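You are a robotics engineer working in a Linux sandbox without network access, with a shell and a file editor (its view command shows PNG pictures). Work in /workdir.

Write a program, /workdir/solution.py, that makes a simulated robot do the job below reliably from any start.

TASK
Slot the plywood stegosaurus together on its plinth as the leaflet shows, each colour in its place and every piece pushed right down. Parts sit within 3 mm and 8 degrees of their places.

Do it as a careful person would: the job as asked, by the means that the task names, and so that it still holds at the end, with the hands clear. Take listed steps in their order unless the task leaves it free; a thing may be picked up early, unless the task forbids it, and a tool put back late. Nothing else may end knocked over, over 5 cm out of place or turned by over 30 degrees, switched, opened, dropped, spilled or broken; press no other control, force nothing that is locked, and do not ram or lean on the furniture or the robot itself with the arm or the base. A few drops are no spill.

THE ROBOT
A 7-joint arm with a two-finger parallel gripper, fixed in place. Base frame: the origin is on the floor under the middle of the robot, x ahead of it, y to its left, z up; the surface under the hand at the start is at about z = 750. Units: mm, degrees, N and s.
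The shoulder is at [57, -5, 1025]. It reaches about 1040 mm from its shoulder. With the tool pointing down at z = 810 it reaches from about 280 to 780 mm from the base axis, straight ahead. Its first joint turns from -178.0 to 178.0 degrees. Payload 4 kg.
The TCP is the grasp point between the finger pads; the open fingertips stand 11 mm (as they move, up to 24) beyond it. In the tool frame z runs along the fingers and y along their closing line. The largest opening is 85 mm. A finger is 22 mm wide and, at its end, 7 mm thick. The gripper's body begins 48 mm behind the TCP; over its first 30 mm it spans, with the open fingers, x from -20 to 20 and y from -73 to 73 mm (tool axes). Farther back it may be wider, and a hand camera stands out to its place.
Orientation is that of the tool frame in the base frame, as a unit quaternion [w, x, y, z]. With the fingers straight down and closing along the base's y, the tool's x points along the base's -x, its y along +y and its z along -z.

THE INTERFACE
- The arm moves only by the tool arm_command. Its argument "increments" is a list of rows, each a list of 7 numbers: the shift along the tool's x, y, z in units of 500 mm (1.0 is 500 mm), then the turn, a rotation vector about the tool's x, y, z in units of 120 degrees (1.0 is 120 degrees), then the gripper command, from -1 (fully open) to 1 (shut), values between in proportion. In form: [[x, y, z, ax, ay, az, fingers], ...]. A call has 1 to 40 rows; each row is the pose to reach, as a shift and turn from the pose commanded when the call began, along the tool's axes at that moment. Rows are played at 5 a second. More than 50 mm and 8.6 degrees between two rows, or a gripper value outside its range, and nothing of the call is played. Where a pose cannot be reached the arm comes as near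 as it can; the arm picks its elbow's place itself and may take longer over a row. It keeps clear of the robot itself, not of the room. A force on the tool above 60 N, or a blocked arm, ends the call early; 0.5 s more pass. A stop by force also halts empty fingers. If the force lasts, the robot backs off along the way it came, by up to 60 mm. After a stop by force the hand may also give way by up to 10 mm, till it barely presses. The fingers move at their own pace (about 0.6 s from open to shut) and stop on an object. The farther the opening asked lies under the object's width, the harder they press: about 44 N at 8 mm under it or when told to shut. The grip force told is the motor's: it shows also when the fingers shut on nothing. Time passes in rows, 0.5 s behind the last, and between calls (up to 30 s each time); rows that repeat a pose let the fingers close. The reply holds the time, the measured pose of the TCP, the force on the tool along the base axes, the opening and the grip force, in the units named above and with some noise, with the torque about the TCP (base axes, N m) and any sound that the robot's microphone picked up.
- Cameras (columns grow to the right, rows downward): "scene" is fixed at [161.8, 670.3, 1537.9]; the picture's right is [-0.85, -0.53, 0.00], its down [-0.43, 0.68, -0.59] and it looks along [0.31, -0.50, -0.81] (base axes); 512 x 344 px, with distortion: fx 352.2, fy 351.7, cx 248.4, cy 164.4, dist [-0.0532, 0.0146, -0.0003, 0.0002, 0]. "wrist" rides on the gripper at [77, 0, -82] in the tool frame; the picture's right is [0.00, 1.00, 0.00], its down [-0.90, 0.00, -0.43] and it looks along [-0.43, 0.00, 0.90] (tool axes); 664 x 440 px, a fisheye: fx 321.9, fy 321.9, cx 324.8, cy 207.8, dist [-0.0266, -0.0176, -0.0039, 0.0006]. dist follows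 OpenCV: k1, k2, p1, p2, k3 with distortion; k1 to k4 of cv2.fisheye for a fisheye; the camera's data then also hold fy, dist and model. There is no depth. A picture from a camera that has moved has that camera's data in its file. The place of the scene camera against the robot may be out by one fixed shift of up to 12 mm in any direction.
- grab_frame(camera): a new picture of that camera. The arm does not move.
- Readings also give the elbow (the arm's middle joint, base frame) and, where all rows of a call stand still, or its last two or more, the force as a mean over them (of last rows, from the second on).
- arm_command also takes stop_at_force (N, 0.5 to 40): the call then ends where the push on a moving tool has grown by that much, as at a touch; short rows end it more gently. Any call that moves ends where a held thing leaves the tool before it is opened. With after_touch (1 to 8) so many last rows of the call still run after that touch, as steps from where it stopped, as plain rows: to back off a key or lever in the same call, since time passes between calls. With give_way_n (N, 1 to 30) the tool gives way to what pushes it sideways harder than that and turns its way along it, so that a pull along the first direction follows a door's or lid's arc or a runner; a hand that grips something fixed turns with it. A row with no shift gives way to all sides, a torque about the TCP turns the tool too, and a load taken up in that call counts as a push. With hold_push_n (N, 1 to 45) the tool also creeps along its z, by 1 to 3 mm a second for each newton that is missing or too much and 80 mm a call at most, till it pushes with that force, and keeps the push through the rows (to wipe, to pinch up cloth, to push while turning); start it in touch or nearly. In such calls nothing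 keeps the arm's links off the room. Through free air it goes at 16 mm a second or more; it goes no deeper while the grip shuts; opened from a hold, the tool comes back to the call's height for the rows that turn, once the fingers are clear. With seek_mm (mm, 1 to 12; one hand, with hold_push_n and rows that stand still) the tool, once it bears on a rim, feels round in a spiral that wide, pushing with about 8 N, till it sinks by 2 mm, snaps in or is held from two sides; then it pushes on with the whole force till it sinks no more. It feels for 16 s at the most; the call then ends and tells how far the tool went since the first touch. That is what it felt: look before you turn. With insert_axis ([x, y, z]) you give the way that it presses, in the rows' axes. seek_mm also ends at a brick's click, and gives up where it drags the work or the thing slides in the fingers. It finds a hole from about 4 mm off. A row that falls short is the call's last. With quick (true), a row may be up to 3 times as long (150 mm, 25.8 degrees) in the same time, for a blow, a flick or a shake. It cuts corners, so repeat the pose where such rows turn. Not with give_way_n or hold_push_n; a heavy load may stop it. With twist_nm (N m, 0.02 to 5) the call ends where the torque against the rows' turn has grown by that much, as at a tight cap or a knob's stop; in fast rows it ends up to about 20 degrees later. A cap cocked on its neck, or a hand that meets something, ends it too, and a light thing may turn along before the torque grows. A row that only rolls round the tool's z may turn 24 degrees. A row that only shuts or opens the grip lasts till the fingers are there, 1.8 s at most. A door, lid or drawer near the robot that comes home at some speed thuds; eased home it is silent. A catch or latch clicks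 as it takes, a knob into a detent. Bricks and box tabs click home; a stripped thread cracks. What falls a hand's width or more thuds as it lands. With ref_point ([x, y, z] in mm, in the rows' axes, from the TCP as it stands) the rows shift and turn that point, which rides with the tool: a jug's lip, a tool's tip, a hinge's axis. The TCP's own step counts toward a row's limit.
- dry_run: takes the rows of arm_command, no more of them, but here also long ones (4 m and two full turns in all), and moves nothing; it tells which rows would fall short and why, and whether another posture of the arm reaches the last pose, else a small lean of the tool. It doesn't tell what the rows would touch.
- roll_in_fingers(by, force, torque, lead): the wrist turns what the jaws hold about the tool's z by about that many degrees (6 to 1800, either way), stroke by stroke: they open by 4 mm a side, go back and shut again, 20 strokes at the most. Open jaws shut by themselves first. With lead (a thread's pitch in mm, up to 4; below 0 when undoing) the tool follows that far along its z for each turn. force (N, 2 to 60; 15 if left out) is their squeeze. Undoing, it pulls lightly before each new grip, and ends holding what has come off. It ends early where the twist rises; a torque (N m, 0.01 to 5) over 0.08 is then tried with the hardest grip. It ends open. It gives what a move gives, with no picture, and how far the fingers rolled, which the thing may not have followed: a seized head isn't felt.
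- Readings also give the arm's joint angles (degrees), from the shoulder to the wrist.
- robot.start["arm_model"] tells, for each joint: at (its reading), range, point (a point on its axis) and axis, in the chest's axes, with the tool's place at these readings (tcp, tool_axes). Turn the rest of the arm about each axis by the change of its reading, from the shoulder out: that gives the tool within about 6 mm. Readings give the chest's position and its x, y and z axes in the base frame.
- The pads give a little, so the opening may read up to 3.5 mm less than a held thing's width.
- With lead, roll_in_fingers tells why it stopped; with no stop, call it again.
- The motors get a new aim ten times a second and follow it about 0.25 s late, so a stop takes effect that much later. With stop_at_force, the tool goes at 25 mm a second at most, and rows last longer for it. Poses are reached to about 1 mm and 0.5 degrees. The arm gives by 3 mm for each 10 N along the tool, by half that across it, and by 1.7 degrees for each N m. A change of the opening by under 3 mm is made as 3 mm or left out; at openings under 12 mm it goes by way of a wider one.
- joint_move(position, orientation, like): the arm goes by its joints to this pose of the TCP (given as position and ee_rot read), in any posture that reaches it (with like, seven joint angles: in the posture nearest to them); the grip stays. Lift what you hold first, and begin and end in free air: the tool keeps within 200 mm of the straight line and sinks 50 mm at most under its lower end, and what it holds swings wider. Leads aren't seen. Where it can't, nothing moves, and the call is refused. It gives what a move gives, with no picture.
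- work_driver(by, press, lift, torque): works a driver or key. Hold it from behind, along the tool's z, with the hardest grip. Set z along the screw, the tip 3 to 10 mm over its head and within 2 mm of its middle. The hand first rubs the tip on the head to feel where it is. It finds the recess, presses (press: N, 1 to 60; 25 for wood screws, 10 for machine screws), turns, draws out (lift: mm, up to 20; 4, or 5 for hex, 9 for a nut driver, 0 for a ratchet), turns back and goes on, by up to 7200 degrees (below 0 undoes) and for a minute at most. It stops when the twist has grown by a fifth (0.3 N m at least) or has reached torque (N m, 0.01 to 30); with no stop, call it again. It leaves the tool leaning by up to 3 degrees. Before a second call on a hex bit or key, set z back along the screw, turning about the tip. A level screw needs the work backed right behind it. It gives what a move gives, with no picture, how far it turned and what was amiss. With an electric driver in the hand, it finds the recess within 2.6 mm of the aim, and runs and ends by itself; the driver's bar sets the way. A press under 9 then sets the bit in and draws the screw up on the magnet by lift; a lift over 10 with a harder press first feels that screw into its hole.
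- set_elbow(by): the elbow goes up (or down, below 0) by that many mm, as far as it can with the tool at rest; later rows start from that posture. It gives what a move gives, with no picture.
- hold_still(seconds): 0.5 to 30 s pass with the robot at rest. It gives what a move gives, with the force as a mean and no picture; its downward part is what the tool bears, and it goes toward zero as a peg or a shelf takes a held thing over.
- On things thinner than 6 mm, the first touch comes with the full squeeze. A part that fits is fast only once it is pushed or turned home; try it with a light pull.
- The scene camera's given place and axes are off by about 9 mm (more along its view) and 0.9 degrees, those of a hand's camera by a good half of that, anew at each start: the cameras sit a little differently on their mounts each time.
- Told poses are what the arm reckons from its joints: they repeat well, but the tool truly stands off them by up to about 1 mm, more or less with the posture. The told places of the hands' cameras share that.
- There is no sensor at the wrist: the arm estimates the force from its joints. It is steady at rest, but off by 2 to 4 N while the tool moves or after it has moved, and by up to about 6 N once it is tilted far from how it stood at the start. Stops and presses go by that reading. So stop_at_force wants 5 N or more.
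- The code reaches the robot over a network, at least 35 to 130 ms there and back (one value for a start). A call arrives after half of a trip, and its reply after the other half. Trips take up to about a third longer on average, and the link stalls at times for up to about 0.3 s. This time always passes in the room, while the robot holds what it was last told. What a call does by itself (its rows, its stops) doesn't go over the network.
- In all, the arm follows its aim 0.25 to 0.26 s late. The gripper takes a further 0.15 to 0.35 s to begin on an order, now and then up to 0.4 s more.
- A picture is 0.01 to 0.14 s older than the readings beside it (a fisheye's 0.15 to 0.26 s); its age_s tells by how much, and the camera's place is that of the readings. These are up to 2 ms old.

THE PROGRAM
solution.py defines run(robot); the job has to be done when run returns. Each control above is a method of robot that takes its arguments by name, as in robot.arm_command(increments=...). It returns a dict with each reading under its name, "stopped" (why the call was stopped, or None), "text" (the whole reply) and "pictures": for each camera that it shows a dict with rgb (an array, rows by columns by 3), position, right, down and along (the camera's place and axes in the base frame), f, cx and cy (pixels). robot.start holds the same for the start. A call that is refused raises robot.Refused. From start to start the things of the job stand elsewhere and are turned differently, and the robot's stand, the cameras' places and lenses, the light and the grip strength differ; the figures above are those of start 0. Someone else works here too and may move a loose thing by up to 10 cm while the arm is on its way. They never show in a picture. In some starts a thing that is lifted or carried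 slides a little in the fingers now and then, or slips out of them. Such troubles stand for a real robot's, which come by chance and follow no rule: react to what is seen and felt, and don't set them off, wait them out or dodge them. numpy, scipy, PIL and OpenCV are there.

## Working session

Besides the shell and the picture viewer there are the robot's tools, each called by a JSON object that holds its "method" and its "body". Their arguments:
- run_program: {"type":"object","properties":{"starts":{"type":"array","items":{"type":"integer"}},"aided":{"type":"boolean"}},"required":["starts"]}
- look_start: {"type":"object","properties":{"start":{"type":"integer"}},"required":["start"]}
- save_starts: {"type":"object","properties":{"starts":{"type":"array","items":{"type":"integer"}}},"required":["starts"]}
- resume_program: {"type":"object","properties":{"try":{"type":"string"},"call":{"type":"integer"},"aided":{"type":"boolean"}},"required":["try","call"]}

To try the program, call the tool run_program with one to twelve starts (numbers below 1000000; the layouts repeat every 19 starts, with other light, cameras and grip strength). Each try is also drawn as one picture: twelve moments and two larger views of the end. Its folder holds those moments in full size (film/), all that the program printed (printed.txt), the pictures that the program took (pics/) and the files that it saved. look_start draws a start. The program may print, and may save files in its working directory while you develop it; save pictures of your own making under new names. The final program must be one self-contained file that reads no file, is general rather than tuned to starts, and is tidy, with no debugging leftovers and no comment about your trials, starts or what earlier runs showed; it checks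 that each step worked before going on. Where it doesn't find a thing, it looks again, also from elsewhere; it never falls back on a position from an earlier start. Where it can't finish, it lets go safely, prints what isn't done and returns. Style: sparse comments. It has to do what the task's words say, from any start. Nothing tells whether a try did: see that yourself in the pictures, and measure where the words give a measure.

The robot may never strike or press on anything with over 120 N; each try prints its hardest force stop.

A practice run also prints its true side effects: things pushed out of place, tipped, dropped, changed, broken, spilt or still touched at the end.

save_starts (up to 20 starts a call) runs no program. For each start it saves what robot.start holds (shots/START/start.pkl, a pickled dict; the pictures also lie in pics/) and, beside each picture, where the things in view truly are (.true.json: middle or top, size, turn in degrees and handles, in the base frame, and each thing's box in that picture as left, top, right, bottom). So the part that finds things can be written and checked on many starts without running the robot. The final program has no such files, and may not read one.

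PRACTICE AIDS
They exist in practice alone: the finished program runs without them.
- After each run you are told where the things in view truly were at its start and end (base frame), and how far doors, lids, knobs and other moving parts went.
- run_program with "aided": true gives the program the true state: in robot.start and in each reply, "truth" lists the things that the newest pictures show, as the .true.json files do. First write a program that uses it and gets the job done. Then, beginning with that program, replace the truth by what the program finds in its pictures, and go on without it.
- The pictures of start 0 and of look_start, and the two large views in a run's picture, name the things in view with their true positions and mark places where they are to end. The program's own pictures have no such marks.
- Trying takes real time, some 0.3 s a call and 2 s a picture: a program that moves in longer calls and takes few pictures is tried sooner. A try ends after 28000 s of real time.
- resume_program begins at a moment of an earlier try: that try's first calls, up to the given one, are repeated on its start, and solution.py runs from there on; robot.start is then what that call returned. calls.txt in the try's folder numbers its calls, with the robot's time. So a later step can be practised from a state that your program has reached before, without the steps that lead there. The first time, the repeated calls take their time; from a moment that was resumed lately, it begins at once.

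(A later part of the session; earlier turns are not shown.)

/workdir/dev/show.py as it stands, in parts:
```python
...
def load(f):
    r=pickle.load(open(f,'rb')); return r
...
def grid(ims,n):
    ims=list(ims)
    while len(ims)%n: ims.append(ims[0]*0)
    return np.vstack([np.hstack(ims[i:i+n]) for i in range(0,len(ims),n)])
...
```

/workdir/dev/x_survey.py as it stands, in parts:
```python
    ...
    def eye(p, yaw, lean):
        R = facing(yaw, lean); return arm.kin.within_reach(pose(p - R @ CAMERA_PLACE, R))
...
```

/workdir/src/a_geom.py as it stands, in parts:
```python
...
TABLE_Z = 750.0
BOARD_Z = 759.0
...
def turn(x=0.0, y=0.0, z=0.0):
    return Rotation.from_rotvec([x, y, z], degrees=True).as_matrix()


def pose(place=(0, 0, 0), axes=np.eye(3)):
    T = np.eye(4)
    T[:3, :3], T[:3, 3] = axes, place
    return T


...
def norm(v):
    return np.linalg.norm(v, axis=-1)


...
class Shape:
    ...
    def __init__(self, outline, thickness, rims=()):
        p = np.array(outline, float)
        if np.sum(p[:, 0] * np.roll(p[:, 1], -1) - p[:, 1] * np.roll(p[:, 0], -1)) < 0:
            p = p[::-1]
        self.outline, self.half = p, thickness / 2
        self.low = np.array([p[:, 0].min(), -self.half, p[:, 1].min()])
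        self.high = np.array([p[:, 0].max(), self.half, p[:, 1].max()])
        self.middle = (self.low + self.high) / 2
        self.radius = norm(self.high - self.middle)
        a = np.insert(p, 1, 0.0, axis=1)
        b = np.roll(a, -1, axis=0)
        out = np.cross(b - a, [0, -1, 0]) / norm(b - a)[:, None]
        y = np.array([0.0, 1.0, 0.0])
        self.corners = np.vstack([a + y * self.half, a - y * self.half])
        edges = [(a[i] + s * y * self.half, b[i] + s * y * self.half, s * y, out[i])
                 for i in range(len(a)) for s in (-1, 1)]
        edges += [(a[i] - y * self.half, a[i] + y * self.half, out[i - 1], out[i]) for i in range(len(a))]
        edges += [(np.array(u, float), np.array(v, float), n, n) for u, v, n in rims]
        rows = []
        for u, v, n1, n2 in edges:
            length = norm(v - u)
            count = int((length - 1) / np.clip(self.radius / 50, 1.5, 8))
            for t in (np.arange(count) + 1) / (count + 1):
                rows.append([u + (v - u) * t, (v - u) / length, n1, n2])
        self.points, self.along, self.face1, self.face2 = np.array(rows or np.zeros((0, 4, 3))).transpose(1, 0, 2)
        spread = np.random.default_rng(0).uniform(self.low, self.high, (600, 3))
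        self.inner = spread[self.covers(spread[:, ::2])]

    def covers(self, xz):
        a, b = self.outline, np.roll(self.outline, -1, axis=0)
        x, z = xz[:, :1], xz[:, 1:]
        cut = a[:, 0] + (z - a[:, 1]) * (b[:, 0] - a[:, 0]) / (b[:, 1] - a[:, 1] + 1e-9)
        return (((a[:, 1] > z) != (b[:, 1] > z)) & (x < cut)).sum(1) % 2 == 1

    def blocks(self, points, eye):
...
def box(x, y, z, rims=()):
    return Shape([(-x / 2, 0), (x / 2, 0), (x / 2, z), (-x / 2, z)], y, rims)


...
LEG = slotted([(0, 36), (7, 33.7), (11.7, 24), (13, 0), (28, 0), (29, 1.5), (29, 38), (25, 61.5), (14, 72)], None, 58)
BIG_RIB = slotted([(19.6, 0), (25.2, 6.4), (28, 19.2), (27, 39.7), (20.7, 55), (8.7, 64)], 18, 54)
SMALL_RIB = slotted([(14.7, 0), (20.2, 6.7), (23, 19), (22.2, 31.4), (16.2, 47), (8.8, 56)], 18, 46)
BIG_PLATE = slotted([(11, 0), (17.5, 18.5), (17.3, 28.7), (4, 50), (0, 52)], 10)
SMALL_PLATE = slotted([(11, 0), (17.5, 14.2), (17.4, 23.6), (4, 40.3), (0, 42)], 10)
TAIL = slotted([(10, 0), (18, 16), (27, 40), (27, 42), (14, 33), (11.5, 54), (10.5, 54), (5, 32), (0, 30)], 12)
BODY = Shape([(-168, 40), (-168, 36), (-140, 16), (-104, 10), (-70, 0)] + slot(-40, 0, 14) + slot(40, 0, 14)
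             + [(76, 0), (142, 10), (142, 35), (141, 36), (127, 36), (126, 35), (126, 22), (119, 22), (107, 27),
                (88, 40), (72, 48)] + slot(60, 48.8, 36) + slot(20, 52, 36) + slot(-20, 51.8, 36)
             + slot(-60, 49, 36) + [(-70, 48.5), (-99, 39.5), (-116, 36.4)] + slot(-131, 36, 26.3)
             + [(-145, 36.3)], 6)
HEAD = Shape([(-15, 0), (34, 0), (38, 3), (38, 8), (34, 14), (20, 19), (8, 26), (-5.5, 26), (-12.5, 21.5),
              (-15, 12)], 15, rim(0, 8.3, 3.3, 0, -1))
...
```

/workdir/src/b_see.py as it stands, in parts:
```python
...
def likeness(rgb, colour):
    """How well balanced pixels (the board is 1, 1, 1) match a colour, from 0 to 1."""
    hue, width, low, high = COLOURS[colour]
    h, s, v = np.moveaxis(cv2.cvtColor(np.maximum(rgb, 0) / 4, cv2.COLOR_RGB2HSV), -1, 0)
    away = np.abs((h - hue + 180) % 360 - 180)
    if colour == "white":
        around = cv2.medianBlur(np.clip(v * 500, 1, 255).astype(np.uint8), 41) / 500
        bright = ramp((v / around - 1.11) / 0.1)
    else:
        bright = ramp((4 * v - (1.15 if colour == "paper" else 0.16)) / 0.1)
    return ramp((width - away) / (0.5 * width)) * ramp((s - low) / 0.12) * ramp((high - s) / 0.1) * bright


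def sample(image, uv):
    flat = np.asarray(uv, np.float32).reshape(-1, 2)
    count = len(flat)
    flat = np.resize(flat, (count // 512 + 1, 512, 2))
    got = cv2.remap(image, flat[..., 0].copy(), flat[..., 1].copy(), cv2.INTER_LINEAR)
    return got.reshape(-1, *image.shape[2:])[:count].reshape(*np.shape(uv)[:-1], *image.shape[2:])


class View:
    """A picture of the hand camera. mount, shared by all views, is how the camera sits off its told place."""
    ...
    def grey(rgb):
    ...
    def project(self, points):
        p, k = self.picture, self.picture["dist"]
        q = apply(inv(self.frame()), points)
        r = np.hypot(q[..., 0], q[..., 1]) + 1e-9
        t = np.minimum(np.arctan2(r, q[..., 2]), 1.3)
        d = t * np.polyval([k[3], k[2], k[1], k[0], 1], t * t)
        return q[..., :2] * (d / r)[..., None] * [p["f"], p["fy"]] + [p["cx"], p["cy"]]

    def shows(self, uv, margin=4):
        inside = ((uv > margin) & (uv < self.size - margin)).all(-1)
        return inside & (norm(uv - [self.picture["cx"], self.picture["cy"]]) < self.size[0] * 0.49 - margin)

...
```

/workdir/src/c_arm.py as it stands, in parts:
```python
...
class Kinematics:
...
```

View /workdir/start0/pics/000_scene.png

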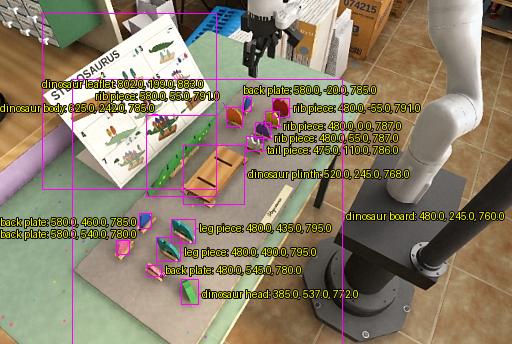

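```bash
cd /workdir && ls runs runs/007_start0 runs/009_start0 | head -120; cat dev/show.py; cat dev/layouts.json | head -c 3000; ls shots/0 shots/0/pics; ls old/src_v1; cat dev/mini.py
```

```text
runs:
002_start4
003_start0
004_start0
005_start0
006_start0
007_start0
008_start0
009_start0
009_start1
009_start11
009_start12
009_start13
009_start15
009_start17
009_start33
009_start4
009_start41
009_start60
009_start7

runs/007_start0:
calls.txt
film
film.png
pics
printed.txt
solution.py
view1.pkl
view10.pkl
view11.pkl
view12.pkl
view13.pkl
view14.pkl
view15.pkl
view16.pkl
view17.pkl
view18.pkl
view19.pkl
view2.pkl
view20.pkl
view21.pkl
view22.pkl
view23.pkl
view24.pkl
view25.pkl
view26.pkl
view27.pkl
view28.pkl
view29.pkl
view3.pkl
view30.pkl
view31.pkl
view32.pkl
view33.pkl
view34.pkl
view35.pkl
view36.pkl
view37.pkl
view38.pkl
view39.pkl
view4.pkl
view40.pkl
view5.pkl
view6.pkl
view7.pkl
view8.pkl
view9.pkl

runs/009_start0:
calls.txt
film
film.png
pics
printed.txt
solution.py
view1.pkl
view2.pkl
view3.pkl
view4.pkl
view5.pkl
view6.pkl
import sys,pickle,cv2,numpy as np
def load(f):
    r=pickle.load(open(f,'rb')); return r
def img(f,cam='wrist'):
    return np.ascontiguousarray(load(f)['pictures'][cam]['rgb'][...,::-1])
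def grid(ims,n):
    ims=list(ims)
    while len(ims)%n: ims.append(ims[0]*0)
    return np.vstack([np.hstack(ims[i:i+n]) for i in range(0,len(ims),n)])
def up(im,k): return cv2.resize(im,None,fx=k,fy=k,interpolation=cv2.INTER_CUBIC)
{"0": {"p": [520.0, 245.0], "head": {"name": "dinosaur head", "centre": [385.0, 537.0, 772.0], "size": [53.0, 15.0, 26.0], "yaw": -29.0, "tilt": 0, "foot_top_z": [759.0, 785.0], "box": [624, 72, 652, 120]}, "leaf": {"name": "dinosaur leaflet", "centre": [802.0, 199.0, 883.0], "size": [420.0, 193.0, 265.0], "yaw": -93.0, "tilt": 0, "foot_top_z": [750.0, 1015.0], "box": [295, 254, 614, 500]}}, "1": {"p": [620.0, 195.0], "head": {"name": "dinosaur head", "centre": [699.0, 288.0, 772.0], "size": [53.0, 15.0, 26.0], "yaw": 96.0, "tilt": 0, "foot_top_z": [759.0, 785.0], "box": [338, 259, 373, 277]}, "leaf": null}, "2": {"p": [620.0, 195.0], "head": {"name": "dinosaur head", "centre": [488.0, 445.0, 772.0], "size": [53.0, 15.0, 26.0], "yaw": -66.0, "tilt": 0, "foot_top_z": [759.0, 785.0], "box": [359, 249, 395, 275]}, "leaf": null}, "3": {"p": [520.0, 245.0], "head": {"name": "dinosaur head", "centre": [403.0, 508.0, 772.0], "size": [53.0, 15.0, 26.0], "yaw": 17.0, "tilt": 0, "foot_top_z": [759.0, 785.0], "box": [543, 85, 566, 125]}, "leaf": {"name": "dinosaur leaflet", "centre": [786.0, 219.0, 883.0], "size": [420.0, 193.0, 265.0], "yaw": -94.0, "tilt": 0, "foot_top_z": [750.0, 1015.0], "box": [198, 254, 483, 435]}}, "4": {"p": [570.0, 245.0], "head": {"name": "dinosaur head", "centre": [727.0, 195.0, 757.0], "size": [53.0, 15.0, 26.0], "yaw": 71.0, "tilt": 90, "foot_top_z": [750.0, 765.0], "box": [270, 280, 307, 302]}, "leaf": {"name": "dinosaur leaflet", "centre": [874.0, 270.0, 883.0], "size": [420.0, 193.0, 265.0], "yaw": -89.0, "tilt": 0, "foot_top_z":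 [750.0, 1015.0], "box": [182, 304, 478, 439]}}, "5": {"p": [570.0, 245.0], "head": {"name": "dinosaur head", "centre": [443.0, 103.0, 772.0], "size": [53.0, 15.0, 26.0], "yaw": -77.0, "tilt": 0, "foot_top_z": [759.0, 785.0], "box": [140, 258, 172, 282]}, "leaf": null}, "6": {"p": [570.0, 295.0], "head": {"name": "dinosaur head", "centre": [476.0, 226.0, 772.0], "size": [53.0, 15.0, 26.0], "yaw": 96.0, "tilt": 0, "foot_top_z": [759.0, 785.0], "box": [256, 243, 298, 266]}, "leaf": null}, "7": {"p": [570.0, 295.0], "head": {"name": "dinosaur head", "centre": [484.0, 221.0, 772.0], "size": [53.0, 15.0, 26.0], "yaw": 72.0, "tilt": 0, "foot_top_z": [759.0, 785.0], "box": [507, 148, 543, 176]}, "leaf": null}, "8": {"p": [570.0, 245.0], "head": {"name": "dinosaur head", "centre": [447.0, 408.0, 772.0], "size": [53.0, 15.0, 26.0], "yaw": -124.0, "tilt": 0, "foot_top_z": [759.0, 785.0], "box": [425, 148, 457, 177]}, "leaf": null}, "9": {"p": [570.0, 245.0], "head": {"name": "dinosaur head", "centre": [475.0, 151.0, 772.0], "size": [53.0, 15.0, 26.0], "yaw": 85.0, "tilt": 0, "foot_top_z": [759.0, 785.0], "box": [308, 109, 356, 129]}, "leaf": {"name": "dinosaur leaflet", "centre": [849.0, 257.0, 883.0], "size": [420.0, 193.0, 265.0], "yaw": -98.0, "tilt": 0, "foot_top_z": [750.0, 1015.0], "box": [238, 268, 559, 484]}}, "10": {"p": [570.0, 245.0], "head": {"name": "dinosaur head", "centre": [441.0, 303.0, 772.0]shots/0:
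pics
start.pkl

shots/0/pics:
000_scene.json
000_scene.png
000_scene.true.json
000_wrist.json
000_wrist.png
000_wrist.true.json
a_geom.py
b_see.py
c_arm.py
import numpy as np, pickle, time
from scipy.spatial.transform import Rotation as Rot
DOWN = np.diag([-1.0, 1.0, -1.0])
def rz(a): return Rot.from_euler('z', a, degrees=True).as_matrix()
def ry(a): return Rot.from_euler('y', a, degrees=True).as_matrix()
def rx(a): return Rot.from_euler('x', a, degrees=True).as_matrix()
def pose_of(r):
    q = r['ee_rot']
    return np.array(r['position'], float), Rot.from_quat([q[1], q[2], q[3], q[0]]).as_matrix()
class Arm:
    def __init__(s, robot):
        s.robot = robot; s.last = robot.start
        s.p, s.R = pose_of(s.last); s.g = -1.0; s.n = 0; s.log = []
    def go(s, p=None, R=None, g=None, step=40, hold=0, **kw):
        p = s.p if p is None else np.array(p, float); R = s.R if R is None else R
        if g is not None: s.g = 1 - 2 * g / 85
        d = s.R.T @ (p - s.p); w = Rot.from_matrix(s.R.T @ R).as_rotvec(degrees=True)
        n = max(1, int(np.ceil(max(np.linalg.norm(d) / step, np.linalg.norm(w) / 8))))
        rows = [list(d * k / n / 500) + list(w * k / n / 120) + [s.g] for k in range(1, n + 1)]
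        rows += [rows[-1]] * hold
        r = s.last = s.robot.arm_command(increments=[[float(v) for v in x] for x in rows], **kw)
        pm, Rm = pose_of(r)
        print('go', np.round(p, 1), 'err', np.round(pm - p, 2), np.round(Rot.from_matrix(Rm @ R.T).as_rotvec(degrees=True), 2), r['stopped'], r['contact_force'], r['opening'], r['finger_force'], 't', r['time_s'], list(r['pictures']))
        s.p, s.R = (pm, Rm) if r['stopped'] or np.linalg.norm(pm-p)>8 or np.linalg.norm(Rm-R)>.1 else (p, R)
        return r
    def shot(s, name, cam='wrist'):
        r = s.robot.grab_frame(camera=cam)
        r['reading'] = {k: v for k, v in s.last.items() if k != 'pictures'}
        pickle.dump(r, open(f'{name}.pkl', 'wb'))
        return r
    def cam_at(s, target, dist, R):
        ax = R @ np.array([-0.43, 0, 0.9]); 
        return np.array(target) - ax * dist - R @ np.array([77, 0, -82.])
    def jm(s, p, R, like=None):
        q = Rot.from_matrix(R).as_quat()
        kw = {} if like is None else dict(like=like)
        r = s.last = s.robot.joint_move(position=[float(v) for v in p], orientation=[float(q[3]), float(q[0]), float(q[1]), float(q[2])], **kw)
        print(r['text']); s.p, s.R = np.array(p, float), R
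    def tr(s, p, R):
        az = np.degrees(np.arctan2(p[1], p[0] - 60)); y = R[:, 1]
        yaw = np.degrees(np.arctan2(-y[0], y[1]))
        j7 = (180 - az + yaw + 180) % 360 - 180
        q = Rot.from_matrix(R).as_quat()
        r = s.last = s.robot.joint_move(position=[float(v) for v in p], orientation=[float(q[3]), float(q[0]), float(q[1]), float(q[2])], like=[float(az), 35, 0, 80, 0, 65, float(j7)])
        pm, Rm = pose_of(r)
        print('tr', np.round(p, 1), 'err', np.round(pm - p, 2), r['stopped'], r['joint angles'], r['time_s']); s.p, s.R = np.array(p, float), R
```

```bash
cd /workdir && python - <<'E'
from dev.lib import *
ims=[]
for n in [5,6,7,11,12,13,17,18,19,32,33,34]:
    r=load(f'runs/007_start0/view{n}.pkl')
    im=np.ascontiguousarray(r['pictures']['wrist']['rgb'][...,::-1]).copy()
    cv2.putText(im,str(n),(10,30),0,1,(0,255,255),2)
    ims.append(cv2.resize(im,None,fx=.75,fy=.75,interpolation=cv2.INTER_AREA))
cv2.imwrite('v/a.png',grid(ims,3))
print(r.keys())
E
grep -n "def run" -A95 runs/007_start0/solution.py | tail -100
```

```text
dict_keys(['pictures', 'tool', 'opening', 'mount'])
530:def run(robot):
531-    arm = Arm(robot)
532-    arm.camera.mount = step(np.r_[-12.18,4.05,-3.12,-.55,.36,.02])
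533-    P = pose((520, 245, 759), turn(z=90))
534-    def truth(p):
535-        T = robot.grab_frame(camera="wrist")["truth"]
536-        print("TRUTH", [(t['name'], t['centre'], t['yaw'], t['tilt'], t['foot_top_z']) for t in T if abs(t['centre'][0] - 520) < 20 and abs(t['centre'][1] - 245) < 180 and t['foot_top_z'][0] > 759.5])
537-    def S(x, y, a): return pose((x, y, 759), turn(z=a))
538-    def G(x, z, a=0): return pose((x, 0, z + 24), turn(z=a) @ DOWN)
539-    across = lambda x, z: P @ pose((x, 0, z), turn(z=-90))
540-    z0 = 4
541-    jobs = [("leg", S(480, 435, 0), G(0, 44, 180), across(-40, z0), 14), ("leg", S(480, 490, 0), G(0, 44, 180), across(40, z0), 14),
542-            ("body", S(625, 255, 90), G(-5, 20, 180), P @ pose((0, 0, z0 + 44)), 28),
543-            ("yellow", S(480, 0, 0), G(0, 35, 180), across(60, z0 + 62), 31), ("orange", S(580, 55, 0), G(0, 38, 180), across(20, z0 + 62), 34),
544-            ("tail", S(475, 110, 0), G(0, 26, 180), across(-131, z0 + 58), 22),
545-            ("blue", S(580, 460, 90), G(0, 24, 180), P @ pose((20, 0, z0 + 106)), 20),
546-            ("head", pose((385, 537, 759), turn(z=-29)) @ pose((-11.5, 0, 0)), G(3, 4, 180), P @ pose((134, 0, z0 + 66)), 14)]
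547-    for name, src, g, dst, depth in jobs:
548-        print("=====", name)
549-        T = src @ g
550-        via = shifted(T, [0, 0, 980 - T[2, 3]]); via[:2, 3] = (via[:2, 3] + [500, 245]) / 2
551-        arm.swing(via); arm.set_fingers(22 if name != 'head' else 40)
552-        arm.go(shifted(T, UP * 55)); arm.look(); arm.settle(shifted(T, UP * 55)); arm.go(T); arm.settle(T); arm.set_fingers(0); arm.look()
553-        g = inv(src) @ arm.T; g[1, 3] = 0
554-        arm.go(shifted(T, UP * 60), 15)
555-        T = dst @ g
556-        via = shifted(T, [0, 0, depth + 40]); arm.go(pose((arm.T[:3, 3] + via[:3, 3]) / 2 * [1, 1, 0] + UP * max(via[2, 3], 930), arm.T[:3, :3])); arm.go(via)
557-        arm.go(shifted(T, UP * (depth + 6))); arm.settle(shifted(T, UP * (depth + 6))); arm.look()
558-        print("insert, nominal z", T[2, 3])
559-        arm.go(shifted(T, UP * -8), 3, stop_at_force=5); arm.play([np.zeros(6)] * 3)
560-        print("left", offset(T, arm.T)); arm.look()
561-        if name not in ("tail", "head"):
562-            arm.play([np.zeros(6)] * 8, hold_push_n=15); print("left", offset(T, arm.T))
563-            arm.play([np.zeros(6)] * 8, hold_push_n=1); print("left", offset(T, arm.T))
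564-        arm.set_fingers(20 if name != 'head' else 35)
565-        arm.go(shifted(arm.T, UP * 50), 15); arm.look(); truth(T)
566-        arm.go(shifted(arm.T, UP * (990 - arm.T[2, 3])))
```

View /workdir/v/a.png

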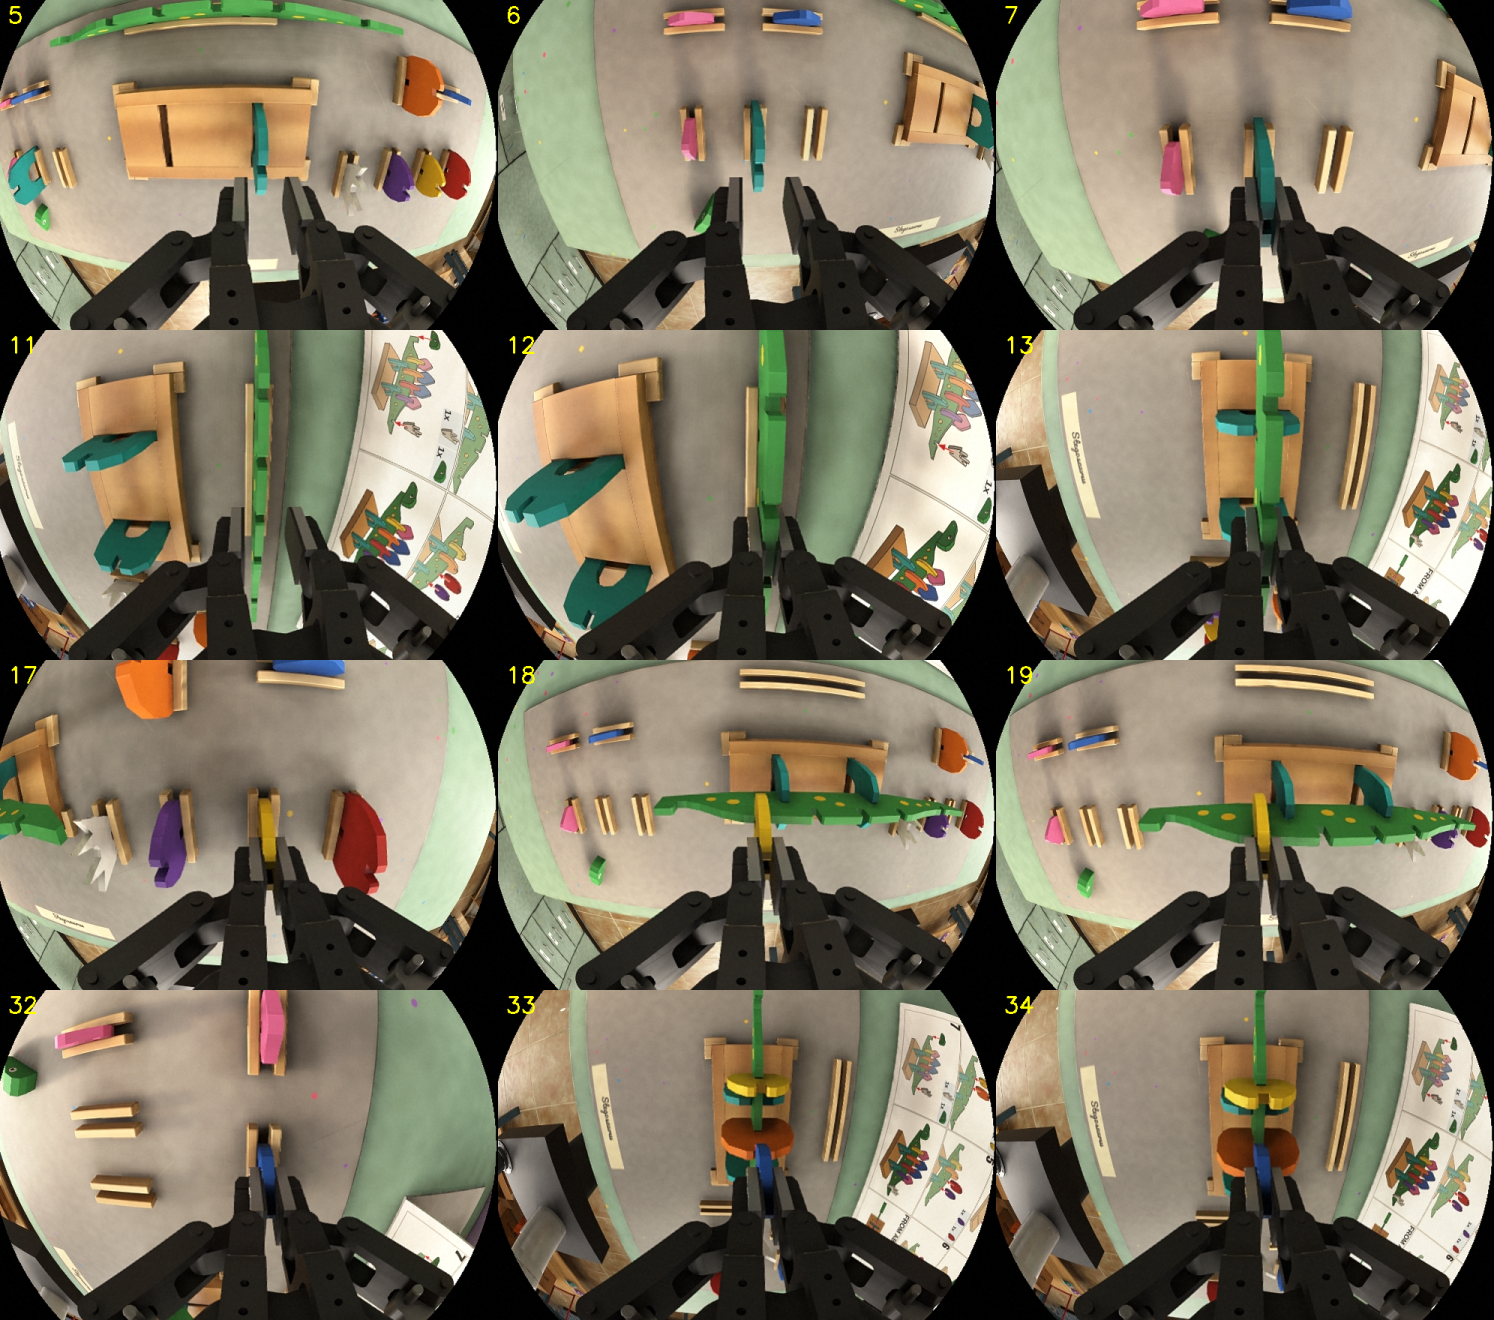

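```bash
cd /workdir && df -h . | tail -1; du -sh runs; ls runs/009_start0/pics; cat runs/009_start0/calls.txt | cut -c1-150; cat runs/009_start0/pics/$(ls runs/009_start0/pics | grep json | tail -1); grep -E "=====|left" runs/007_start0/printed.txt | head -50; python - <<'E'
from dev.lib import *
s=load('shots/0/start.pkl'); k=Kinematics(s); print(k.span,k.hand_length,k.shoulder,k.limits.T)
E
```

```text
/dev/vda        252G  1.9G   80G   3% /
382M	runs
000_scene.json
000_scene.png
000_wrist.json
000_wrist.png
004_wrist.json
004_wrist.png
005_wrist.json
005_wrist.png
008_wrist.json
008_wrist.png
012_wrist.json
012_wrist.png
014_wrist.json
014_wrist.png
017_wrist.json
017_wrist.png
019_wrist.json
019_wrist.png
1 10.4 s joint_move
2 11.6 s arm_command
3 11.7 s grab_frame
4 11.8 s grab_frame
5 16.3 s arm_command
6 16.4 s grab_frame
7 20.4 s arm_command
8 23.8 s arm_command
9 23.9 s grab_frame
10 28.1 s arm_command
11 28.2 s grab_frame
12 31.3 s arm_command
13 31.4 s grab_frame
14 34.6 s arm_command
15 34.7 s grab_frame
16 35.6 s set_elbow
{"position": [560.5, 25.3, 1058.4], "right": [-0.0027, -1.0, -0.0041], "down": [-0.9956, 0.0023, 0.0938], "along": [-0.0938, 0.0043, -0.9956], "f": 321.9, "cx": 324.8, "cy": 207.8, "fy": 321.9, "dist": [-0.0266, -0.0176, -0.0039, 0.0006], "model": "fisheye", "age_s": 0.209}===== leg
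left [  0.35  -0.3  -12.5    0.11  -0.11  -0.  ]
left [ 0.51  0.01 -1.5   0.11  0.    0.  ]
left [ 0.31  0.11 -1.6   0.11  0.    0.  ]
===== leg
left [ 0.4   0.01 -1.7  -0.23 -0.11 -0.  ]
left [ 0.7   0.01 -1.6   0.   -0.11 -0.  ]
left [ 0.7  -0.09 -1.7   0.   -0.23 -0.  ]
===== body
left [-0.7  -0.19 -2.1   0.16 -0.    0.16]
left [ 0.8   0.51 -2.   -0.16  0.    0.  ]
left [-0.7  -0.39 -2.    0.16 -0.    0.16]
===== yellow
left [ 0.26  0.26 -9.3  -0.12  0.12  0.23]
left [ 0.64 -1.83 -7.59  0.23  0.46  0.11]
left [ 0.15  0.26 -8.9  -0.    0.11  0.11]
===== orange
left [ 0.61 -0.31 -1.9  -0.11  0.    0.11]
left [ 1.21 -1.01 -1.69  0.11  0.23  0.11]
left [ 0.71  0.09 -1.8  -0.11  0.11  0.11]
===== tail
left [-0.19  0.65 -8.   -0.23  0.11  0.11]
===== blue
left [ 0.49 -0.5  -1.6  -0.   -0.32 -0.16]
left [ 1.29  1.   -0.71 -0.49 -0.16 -0.16]
left [ 0.49 -0.4  -1.3  -0.   -0.32 -0.16]
===== head
left [ 0.49 -0.72  7.5  -0.13  0.16  0.2 ]
735.2741138926544 309.50006462034867 [  60.     -0.11 1024.6 ] [[-175. -126. -175.    2. -175. -117. -175.]
 [ 175.  126.  175.  145.  175.  117.  175.]]
```

```bash
cd /workdir && python - <<'E'
import re
p='src/a_geom.py'; s=open(p).read()
s=s.replace('''        self.inner = spread[self.covers(spread[:, ::2])]
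''','''        self.inner = spread[self.covers(spread[:, ::2])]
        gap = np.clip(self.radius / 25, 3, 12)
        ring = np.vstack([np.linspace(u, v, int(norm(v - u) / gap) + 1, endpoint=False) for u, v in zip(a, b)])
        face = np.mgrid[self.low[0]:self.high[0]:gap, 0:1, self.low[2]:self.high[2]:gap].reshape(3, -1).T
        face = face[self.covers(face[:, ::2])]
        self.skin = np.vstack([ring + y * s for s in np.linspace(-self.half, self.half, int(thickness / gap) + 2)]
                              + [face - y * self.half, face + y * self.half])
''')
s+='''BOARD = box(800, 340, BOARD_Z - TABLE_Z)
CLEAT = box(28, 28, 11)
LONG_STAND = box(126, 19, 12)


class Seat:
    """A piece's place on the plinth or body. It slides down by travel and first meets its mate at catch;
    the fingertips may come down to floor, all in mm above the piece's foot."""

    def __init__(self, name, shape, colour, mate, x, z, yaw, travel, catch, floor):
        self.name, self.shape, self.colour, self.mate = name, shape, colour, mate
        self.T, self.travel, self.catch, self.floor = pose((x, 0, z), turn(z=yaw)), travel, catch, floor
        self.overhangs = abs(x) > 100
        self.piece = None


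def leaflet_steps():
    return [
        Seat("front legs", LEG, "teal", "plinth", 40, 6, 90, 12, 12, 42),
        Seat("back legs", LEG, "teal", "plinth", -40, 6, 90, 12, 12, 42),
        Seat("body", BODY, "green", "plinth", 0, 50, 0, 28, 14, 20),
        Seat("yellow rib", SMALL_RIB, "yellow", "body", 60, 18, 90, 32, 18, 35),
        Seat("orange rib", BIG_RIB, "orange", "body", 20, 18, 90, 34, 18, 38),
        Seat("red rib", BIG_RIB, "red", "body", -20, 18, 90, 34, 18, 38),
        Seat("purple rib", SMALL_RIB, "purple", "body", -60, 18, 90, 32, 18, 35),
        Seat("front pink plate", SMALL_PLATE, "pink", "body", 60, 54, 0, 20, 10, 23),
        Seat("front blue plate", BIG_PLATE, "blue", "body", 20, 62, 0, 20, 10, 24),
        Seat("back blue plate", BIG_PLATE, "blue", "body", -20, 62, 0, 20, 10, 24),
        Seat("back pink plate", SMALL_PLATE, "pink", "body", -60, 54, 0, 20, 10, 23),
        Seat("tail", TAIL, "white", "body", -131, 14, 90, 22, 12, 26),
        Seat("head", HEAD, "green", "body", 134, 22, 0, 14, 14, 4),
    ]
'''
open(p,'w').write(s)
p='src/b_see.py'; s=open(p).read()
s=s.replace('(1.15 if colour == "paper" else 0.16)','(0.8 if colour == "paper" else 0.16)')
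open(p,'w').write(s)
E
python -m dev.t_survey 0,1,4,7,11,12,13,15,17,33,41,60 q | grep head; python - <<'E'
import json
L=json.load(open('/workdir/dev/layouts.json'))
for k,v in L.items(): print(k,v['p'],v['head'] and (v['head']['centre'],v['head']['yaw'],v['head']['tilt']),v['leaf'] and (v['leaf']['centre'][:2],v['leaf']['yaw']))
E
```

```text
    head [(array([385.79, 537.73, 772.1 ]), 151, array([0., 0., 1.]))] leaf [(array([705.91, 232.06]), np.float64(-4.0))]
    head [(array([698.94, 288.84, 771.89]), -84, array([0., 0., 1.]))] leaf [(array([761.45, 200.06]), np.float64(2.0))]
   MISSING head
    head [] leaf [(array([720.37, 249.61]), np.float64(2.0))]
    head [(array([485.91, 222.62, 772.01]), -108, array([ 0., -0.,  1.]))] leaf [(array([737.12, 293.79]), np.float64(-1.0))]
    head [(array([572.82, 307.77, 772.01]), -3, array([-0., -0.,  1.]))] leaf [(array([810.89, 150.92]), np.float64(2.0))]
    head [(array([423.58, 415.79, 759.8 ]), -144, array([-0.42,  0.02, -0.91]))] leaf [(array([777.84, 351.7 ]), np.float64(2.0))]
    head [(array([592.52, 311.64, 772.3 ]), 1, array([-0.,  0.,  1.]))] leaf [(array([744.54, 170.66]), np.float64(8.0))]
    head [(array([492.88, 413.31, 768.11]), -174, array([-0.42,  0.  , -0.91]))] leaf [(array([770.81, 241.1 ]), np.float64(-1.0))]
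    head [(array([653.14, 314.13, 772.23]), 161, array([ 0., -0.,  1.]))] leaf [(array([811.1 , 449.03]), np.float64(53.0))]
    head [(array([459.5 ,  79.67, 771.91]), 95, array([-0.,  0.,  1.]))] leaf [(array([746.17, 156.69]), np.float64(4.0))]
    head [(array([402.95, 507.7 , 772.14]), -163, array([ 0., -0.,  1.]))] leaf [(array([688.89, 230.14]), np.float64(-5.0))]
    head [(array([403.68, 507.52, 772.15]), -163, array([ 0., -0.,  1.]))] leaf [(array([689.55, 232.87]), np.float64(-4.0))]
0 [520.0, 245.0] ([385.0, 537.0, 772.0], -29.0, 0) ([802.0, 199.0], -93.0)
1 [620.0, 195.0] ([699.0, 288.0, 772.0], 96.0, 0) None
2 [620.0, 195.0] ([488.0, 445.0, 772.0], -66.0, 0) None
3 [520.0, 245.0] ([403.0, 508.0, 772.0], 17.0, 0) ([786.0, 219.0], -94.0)
4 [570.0, 245.0] ([727.0, 195.0, 757.0], 71.0, 90) ([874.0, 270.0], -89.0)
5 [570.0, 245.0] ([443.0, 103.0, 772.0], -77.0, 0) None
6 [570.0, 295.0] ([476.0, 226.0, 772.0], 96.0, 0) None
7 [570.0, 295.0] ([484.0, 221.0, 772.0], 72.0, 0) None
8 [570.0, 245.0] ([447.0, 408.0, 772.0], -124.0, 0) None
9 [570.0, 245.0] ([475.0, 151.0, 772.0], 85.0, 0) ([849.0, 257.0], -98.0)
10 [570.0, 245.0] ([441.0, 303.0, 772.0], -16.0, 0) ([857.0, 245.0], -89.0)
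11 [620.0, 145.0] ([573.0, 308.0, 772.0], 176.0, 0) None
12 [570.0, 345.0] ([426.0, 414.0, 772.0], 39.0, 0) None
13 [570.0, 145.0] ([592.0, 310.0, 772.0], -179.0, 0) ([848.0, 128.0], -81.0)
14 [570.0, 145.0] ([460.0, 80.0, 772.0], -85.0, 0) None
15 [620.0, 245.0] ([492.0, 413.0, 772.0], 7.0, 0) ([870.0, 271.0], -91.0)
16 [620.0, 145.0] ([492.0, 229.0, 772.0], -114.0, 0) ([914.0, 103.0], -90.0)
17 [620.0, 195.0] ([653.0, 314.0, 772.0], -19.0, 0) None
18 [570.0, 145.0] ([447.0, 65.0, 772.0], -107.0, 0) ([849.0, 207.0], -83.0)
```

```bash
cd /workdir && cat > dev/t_leaf.py <<'E'
from dev.lib import *
rows=[]
for st in (17,4,41,12):
    mount=np.eye(4); vs=[V(f'009_start{st}',n,mount) for n in range(1,7)]
    px,py=PL[st%19]
    x,y=np.meshgrid(np.arange(px+400,px+50,-2.),np.arange(py+350,py-350,-2.5),indexing='ij')
    P=np.dstack([x,y,0*x+750])
    for v in vs:
        uv=v.project(P); im=sample(v.rgb,uv)*v.shows(uv)[...,None]
        rows.append(np.clip(im[...,::-1]*150,0,255).astype(np.uint8))
cv2.imwrite('v/a.png',grid(rows,6))
E
python -m dev.t_leaf
```

```text
(no output)
```

View /workdir/v/a.png

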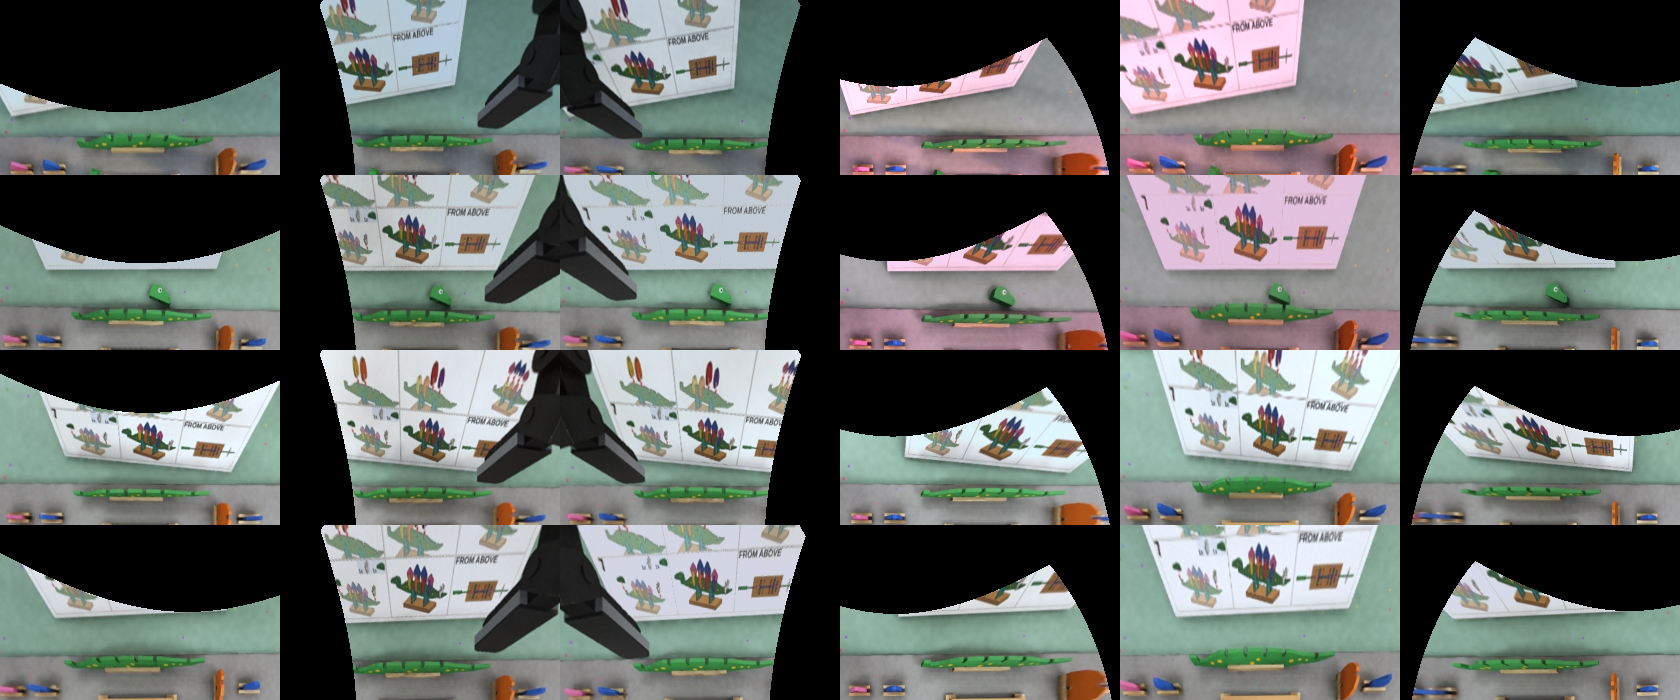

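```bash
cd /workdir && cat > dev/t_grey.py <<'E'
from dev.lib import *
for st in (0,1,4,7,11,12,13,15,17,33,41,60):
    mount=np.eye(4); vs=[V(f'009_start{st}',n,mount) for n in range(1,7)]
    px,py=PL[st%19]
    x,y=np.meshgrid(np.arange(px-190,px+110,6.),np.arange(py-380,py+380,6.),indexing='ij')
    P=np.dstack([x,y,0*x+759])
    out=[]
    for v in vs:
        uv=v.project(P); raw=v.picture['rgb'].astype(np.float32)
        ok=v.shows(uv)&(sample(v.hand.astype(np.float32),uv)==0)
        m=np.median(sample(raw,uv)[ok],0); g=View.grey(raw)
        out.append('%3d %.2f %.2f|%3d %.2f %.2f'%(m[1],m[0]/m[1],m[2]/m[1],g[1],g[0]/g[1],g[2]/g[1]))
    print(st,'  '.join(out))
E
python -m dev.t_grey; python - <<'E'
from dev.lib import *
print([View.grey(V(7,n).picture['rgb'].astype(np.float32)).astype(int).tolist() for n in range(1,41,2)])
E
```

```text
0 126 1.12 0.84|132 1.09 0.89  127 1.10 0.84|132 1.09 0.89  121 1.11 0.81|129 1.09 0.89  123 1.12 0.82|137 0.87 0.80  120 1.12 0.82|132 1.10 0.88  110 1.12 0.82|124 1.08 0.88
1 189 1.08 0.89|191 1.06 0.91  175 1.10 0.88|180 1.07 0.92  177 1.09 0.86|179 1.06 0.91  177 1.08 0.88|189 0.95 0.87  168 1.09 0.85|200 0.88 0.84  160 1.09 0.87|166 1.07 0.92
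4 188 1.07 0.93|188 1.06 0.96  181 1.07 0.91|183 1.05 0.96  188 1.07 0.91|187 1.05 0.95  167 1.07 0.89|181 0.84 0.86  156 1.08 0.90|197 0.85 0.87  181 1.08 0.91|185 1.06 0.95
7 127 1.04 0.95|131 1.02 0.97  132 1.05 0.91|143 1.02 0.97  125 1.04 0.93|135 1.02 0.98  115 1.05 0.93|120 1.02 0.98  112 1.05 0.90|130 1.02 0.98  108 1.06 0.92|117 1.03 0.98
11 127 1.06 0.89|130 1.04 0.91  113 1.06 0.86|125 1.04 0.91  111 1.06 0.85|122 1.03 0.92  114 1.07 0.87|121 1.03 0.91  100 1.08 0.86|119 1.04 0.92  108 1.07 0.87|119 1.04 0.92
12 162 1.03 0.91|166 1.01 0.94  166 1.04 0.88|172 1.01 0.94  176 1.03 0.90|179 1.01 0.93  166 1.03 0.89|164 1.01 0.94  142 1.04 0.87|154 1.01 0.94  169 1.05 0.89|175 1.02 0.94
13 151 1.02 0.93|155 1.00 0.96  166 1.01 0.94|172 1.00 0.97  141 1.02 0.92|152 1.00 0.97  151 1.01 0.91|154 1.00 0.96  154 1.03 0.89|175 1.00 0.97  149 1.03 0.92|159 1.00 0.96
15 118 1.06 0.90|121 1.05 0.93  127 1.08 0.89|143 1.03 0.93  127 1.07 0.88|140 1.04 0.94  118 1.05 0.87|124 1.03 0.93  114 1.07 0.88|139 1.04 0.94  112 1.07 0.88|128 1.05 0.94
17 171 1.13 0.90|173 1.10 0.92  191 1.17 0.86|189 1.12 0.92  150 1.14 0.83|165 1.11 0.93  159 1.13 0.87|163 0.86 0.86  135 1.13 0.87|159 0.85 0.86  165 1.13 0.86|167 1.13 0.93
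33 135 1.00 0.96|140 0.97 0.99  138 1.00 0.96|145 0.98 1.00  144 1.01 0.95|158 0.98 1.00  133 1.00 0.94|137 0.98 0.99  113 1.00 0.92|136 0.98 1.00  124 1.01 0.95|133 0.98 0.99
41 141 1.13 0.87|147 1.10 0.89  148 1.12 0.87|152 1.09 0.89  147 1.12 0.86|152 1.11 0.89  159 1.13 0.84|155 1.10 0.88  136 1.14 0.84|145 1.11 0.89  140 1.13 0.85|149 1.10 0.89
60 138 1.02 0.96|145 1.01 1.00  153 1.01 0.97|158 1.01 1.00  134 1.02 0.94|144 1.00 0.99  146 1.02 0.94|146 1.00 0.99  137 1.03 0.94|147 1.01 0.99  131 1.02 0.95|141 1.01 0.99
[[177, 163, 142], [161, 148, 131], [179, 166, 146], [174, 157, 137], [176, 161, 141], [177, 166, 149], [170, 158, 141], [158, 148, 131], [154, 142, 125], [177, 163, 143], [160, 148, 131], [159, 147, 130], [156, 143, 126], [164, 153, 135], [175, 163, 145], [173, 158, 138], [148, 136, 121], [160, 148, 131], [187, 169, 145], [172, 158, 141]]
```

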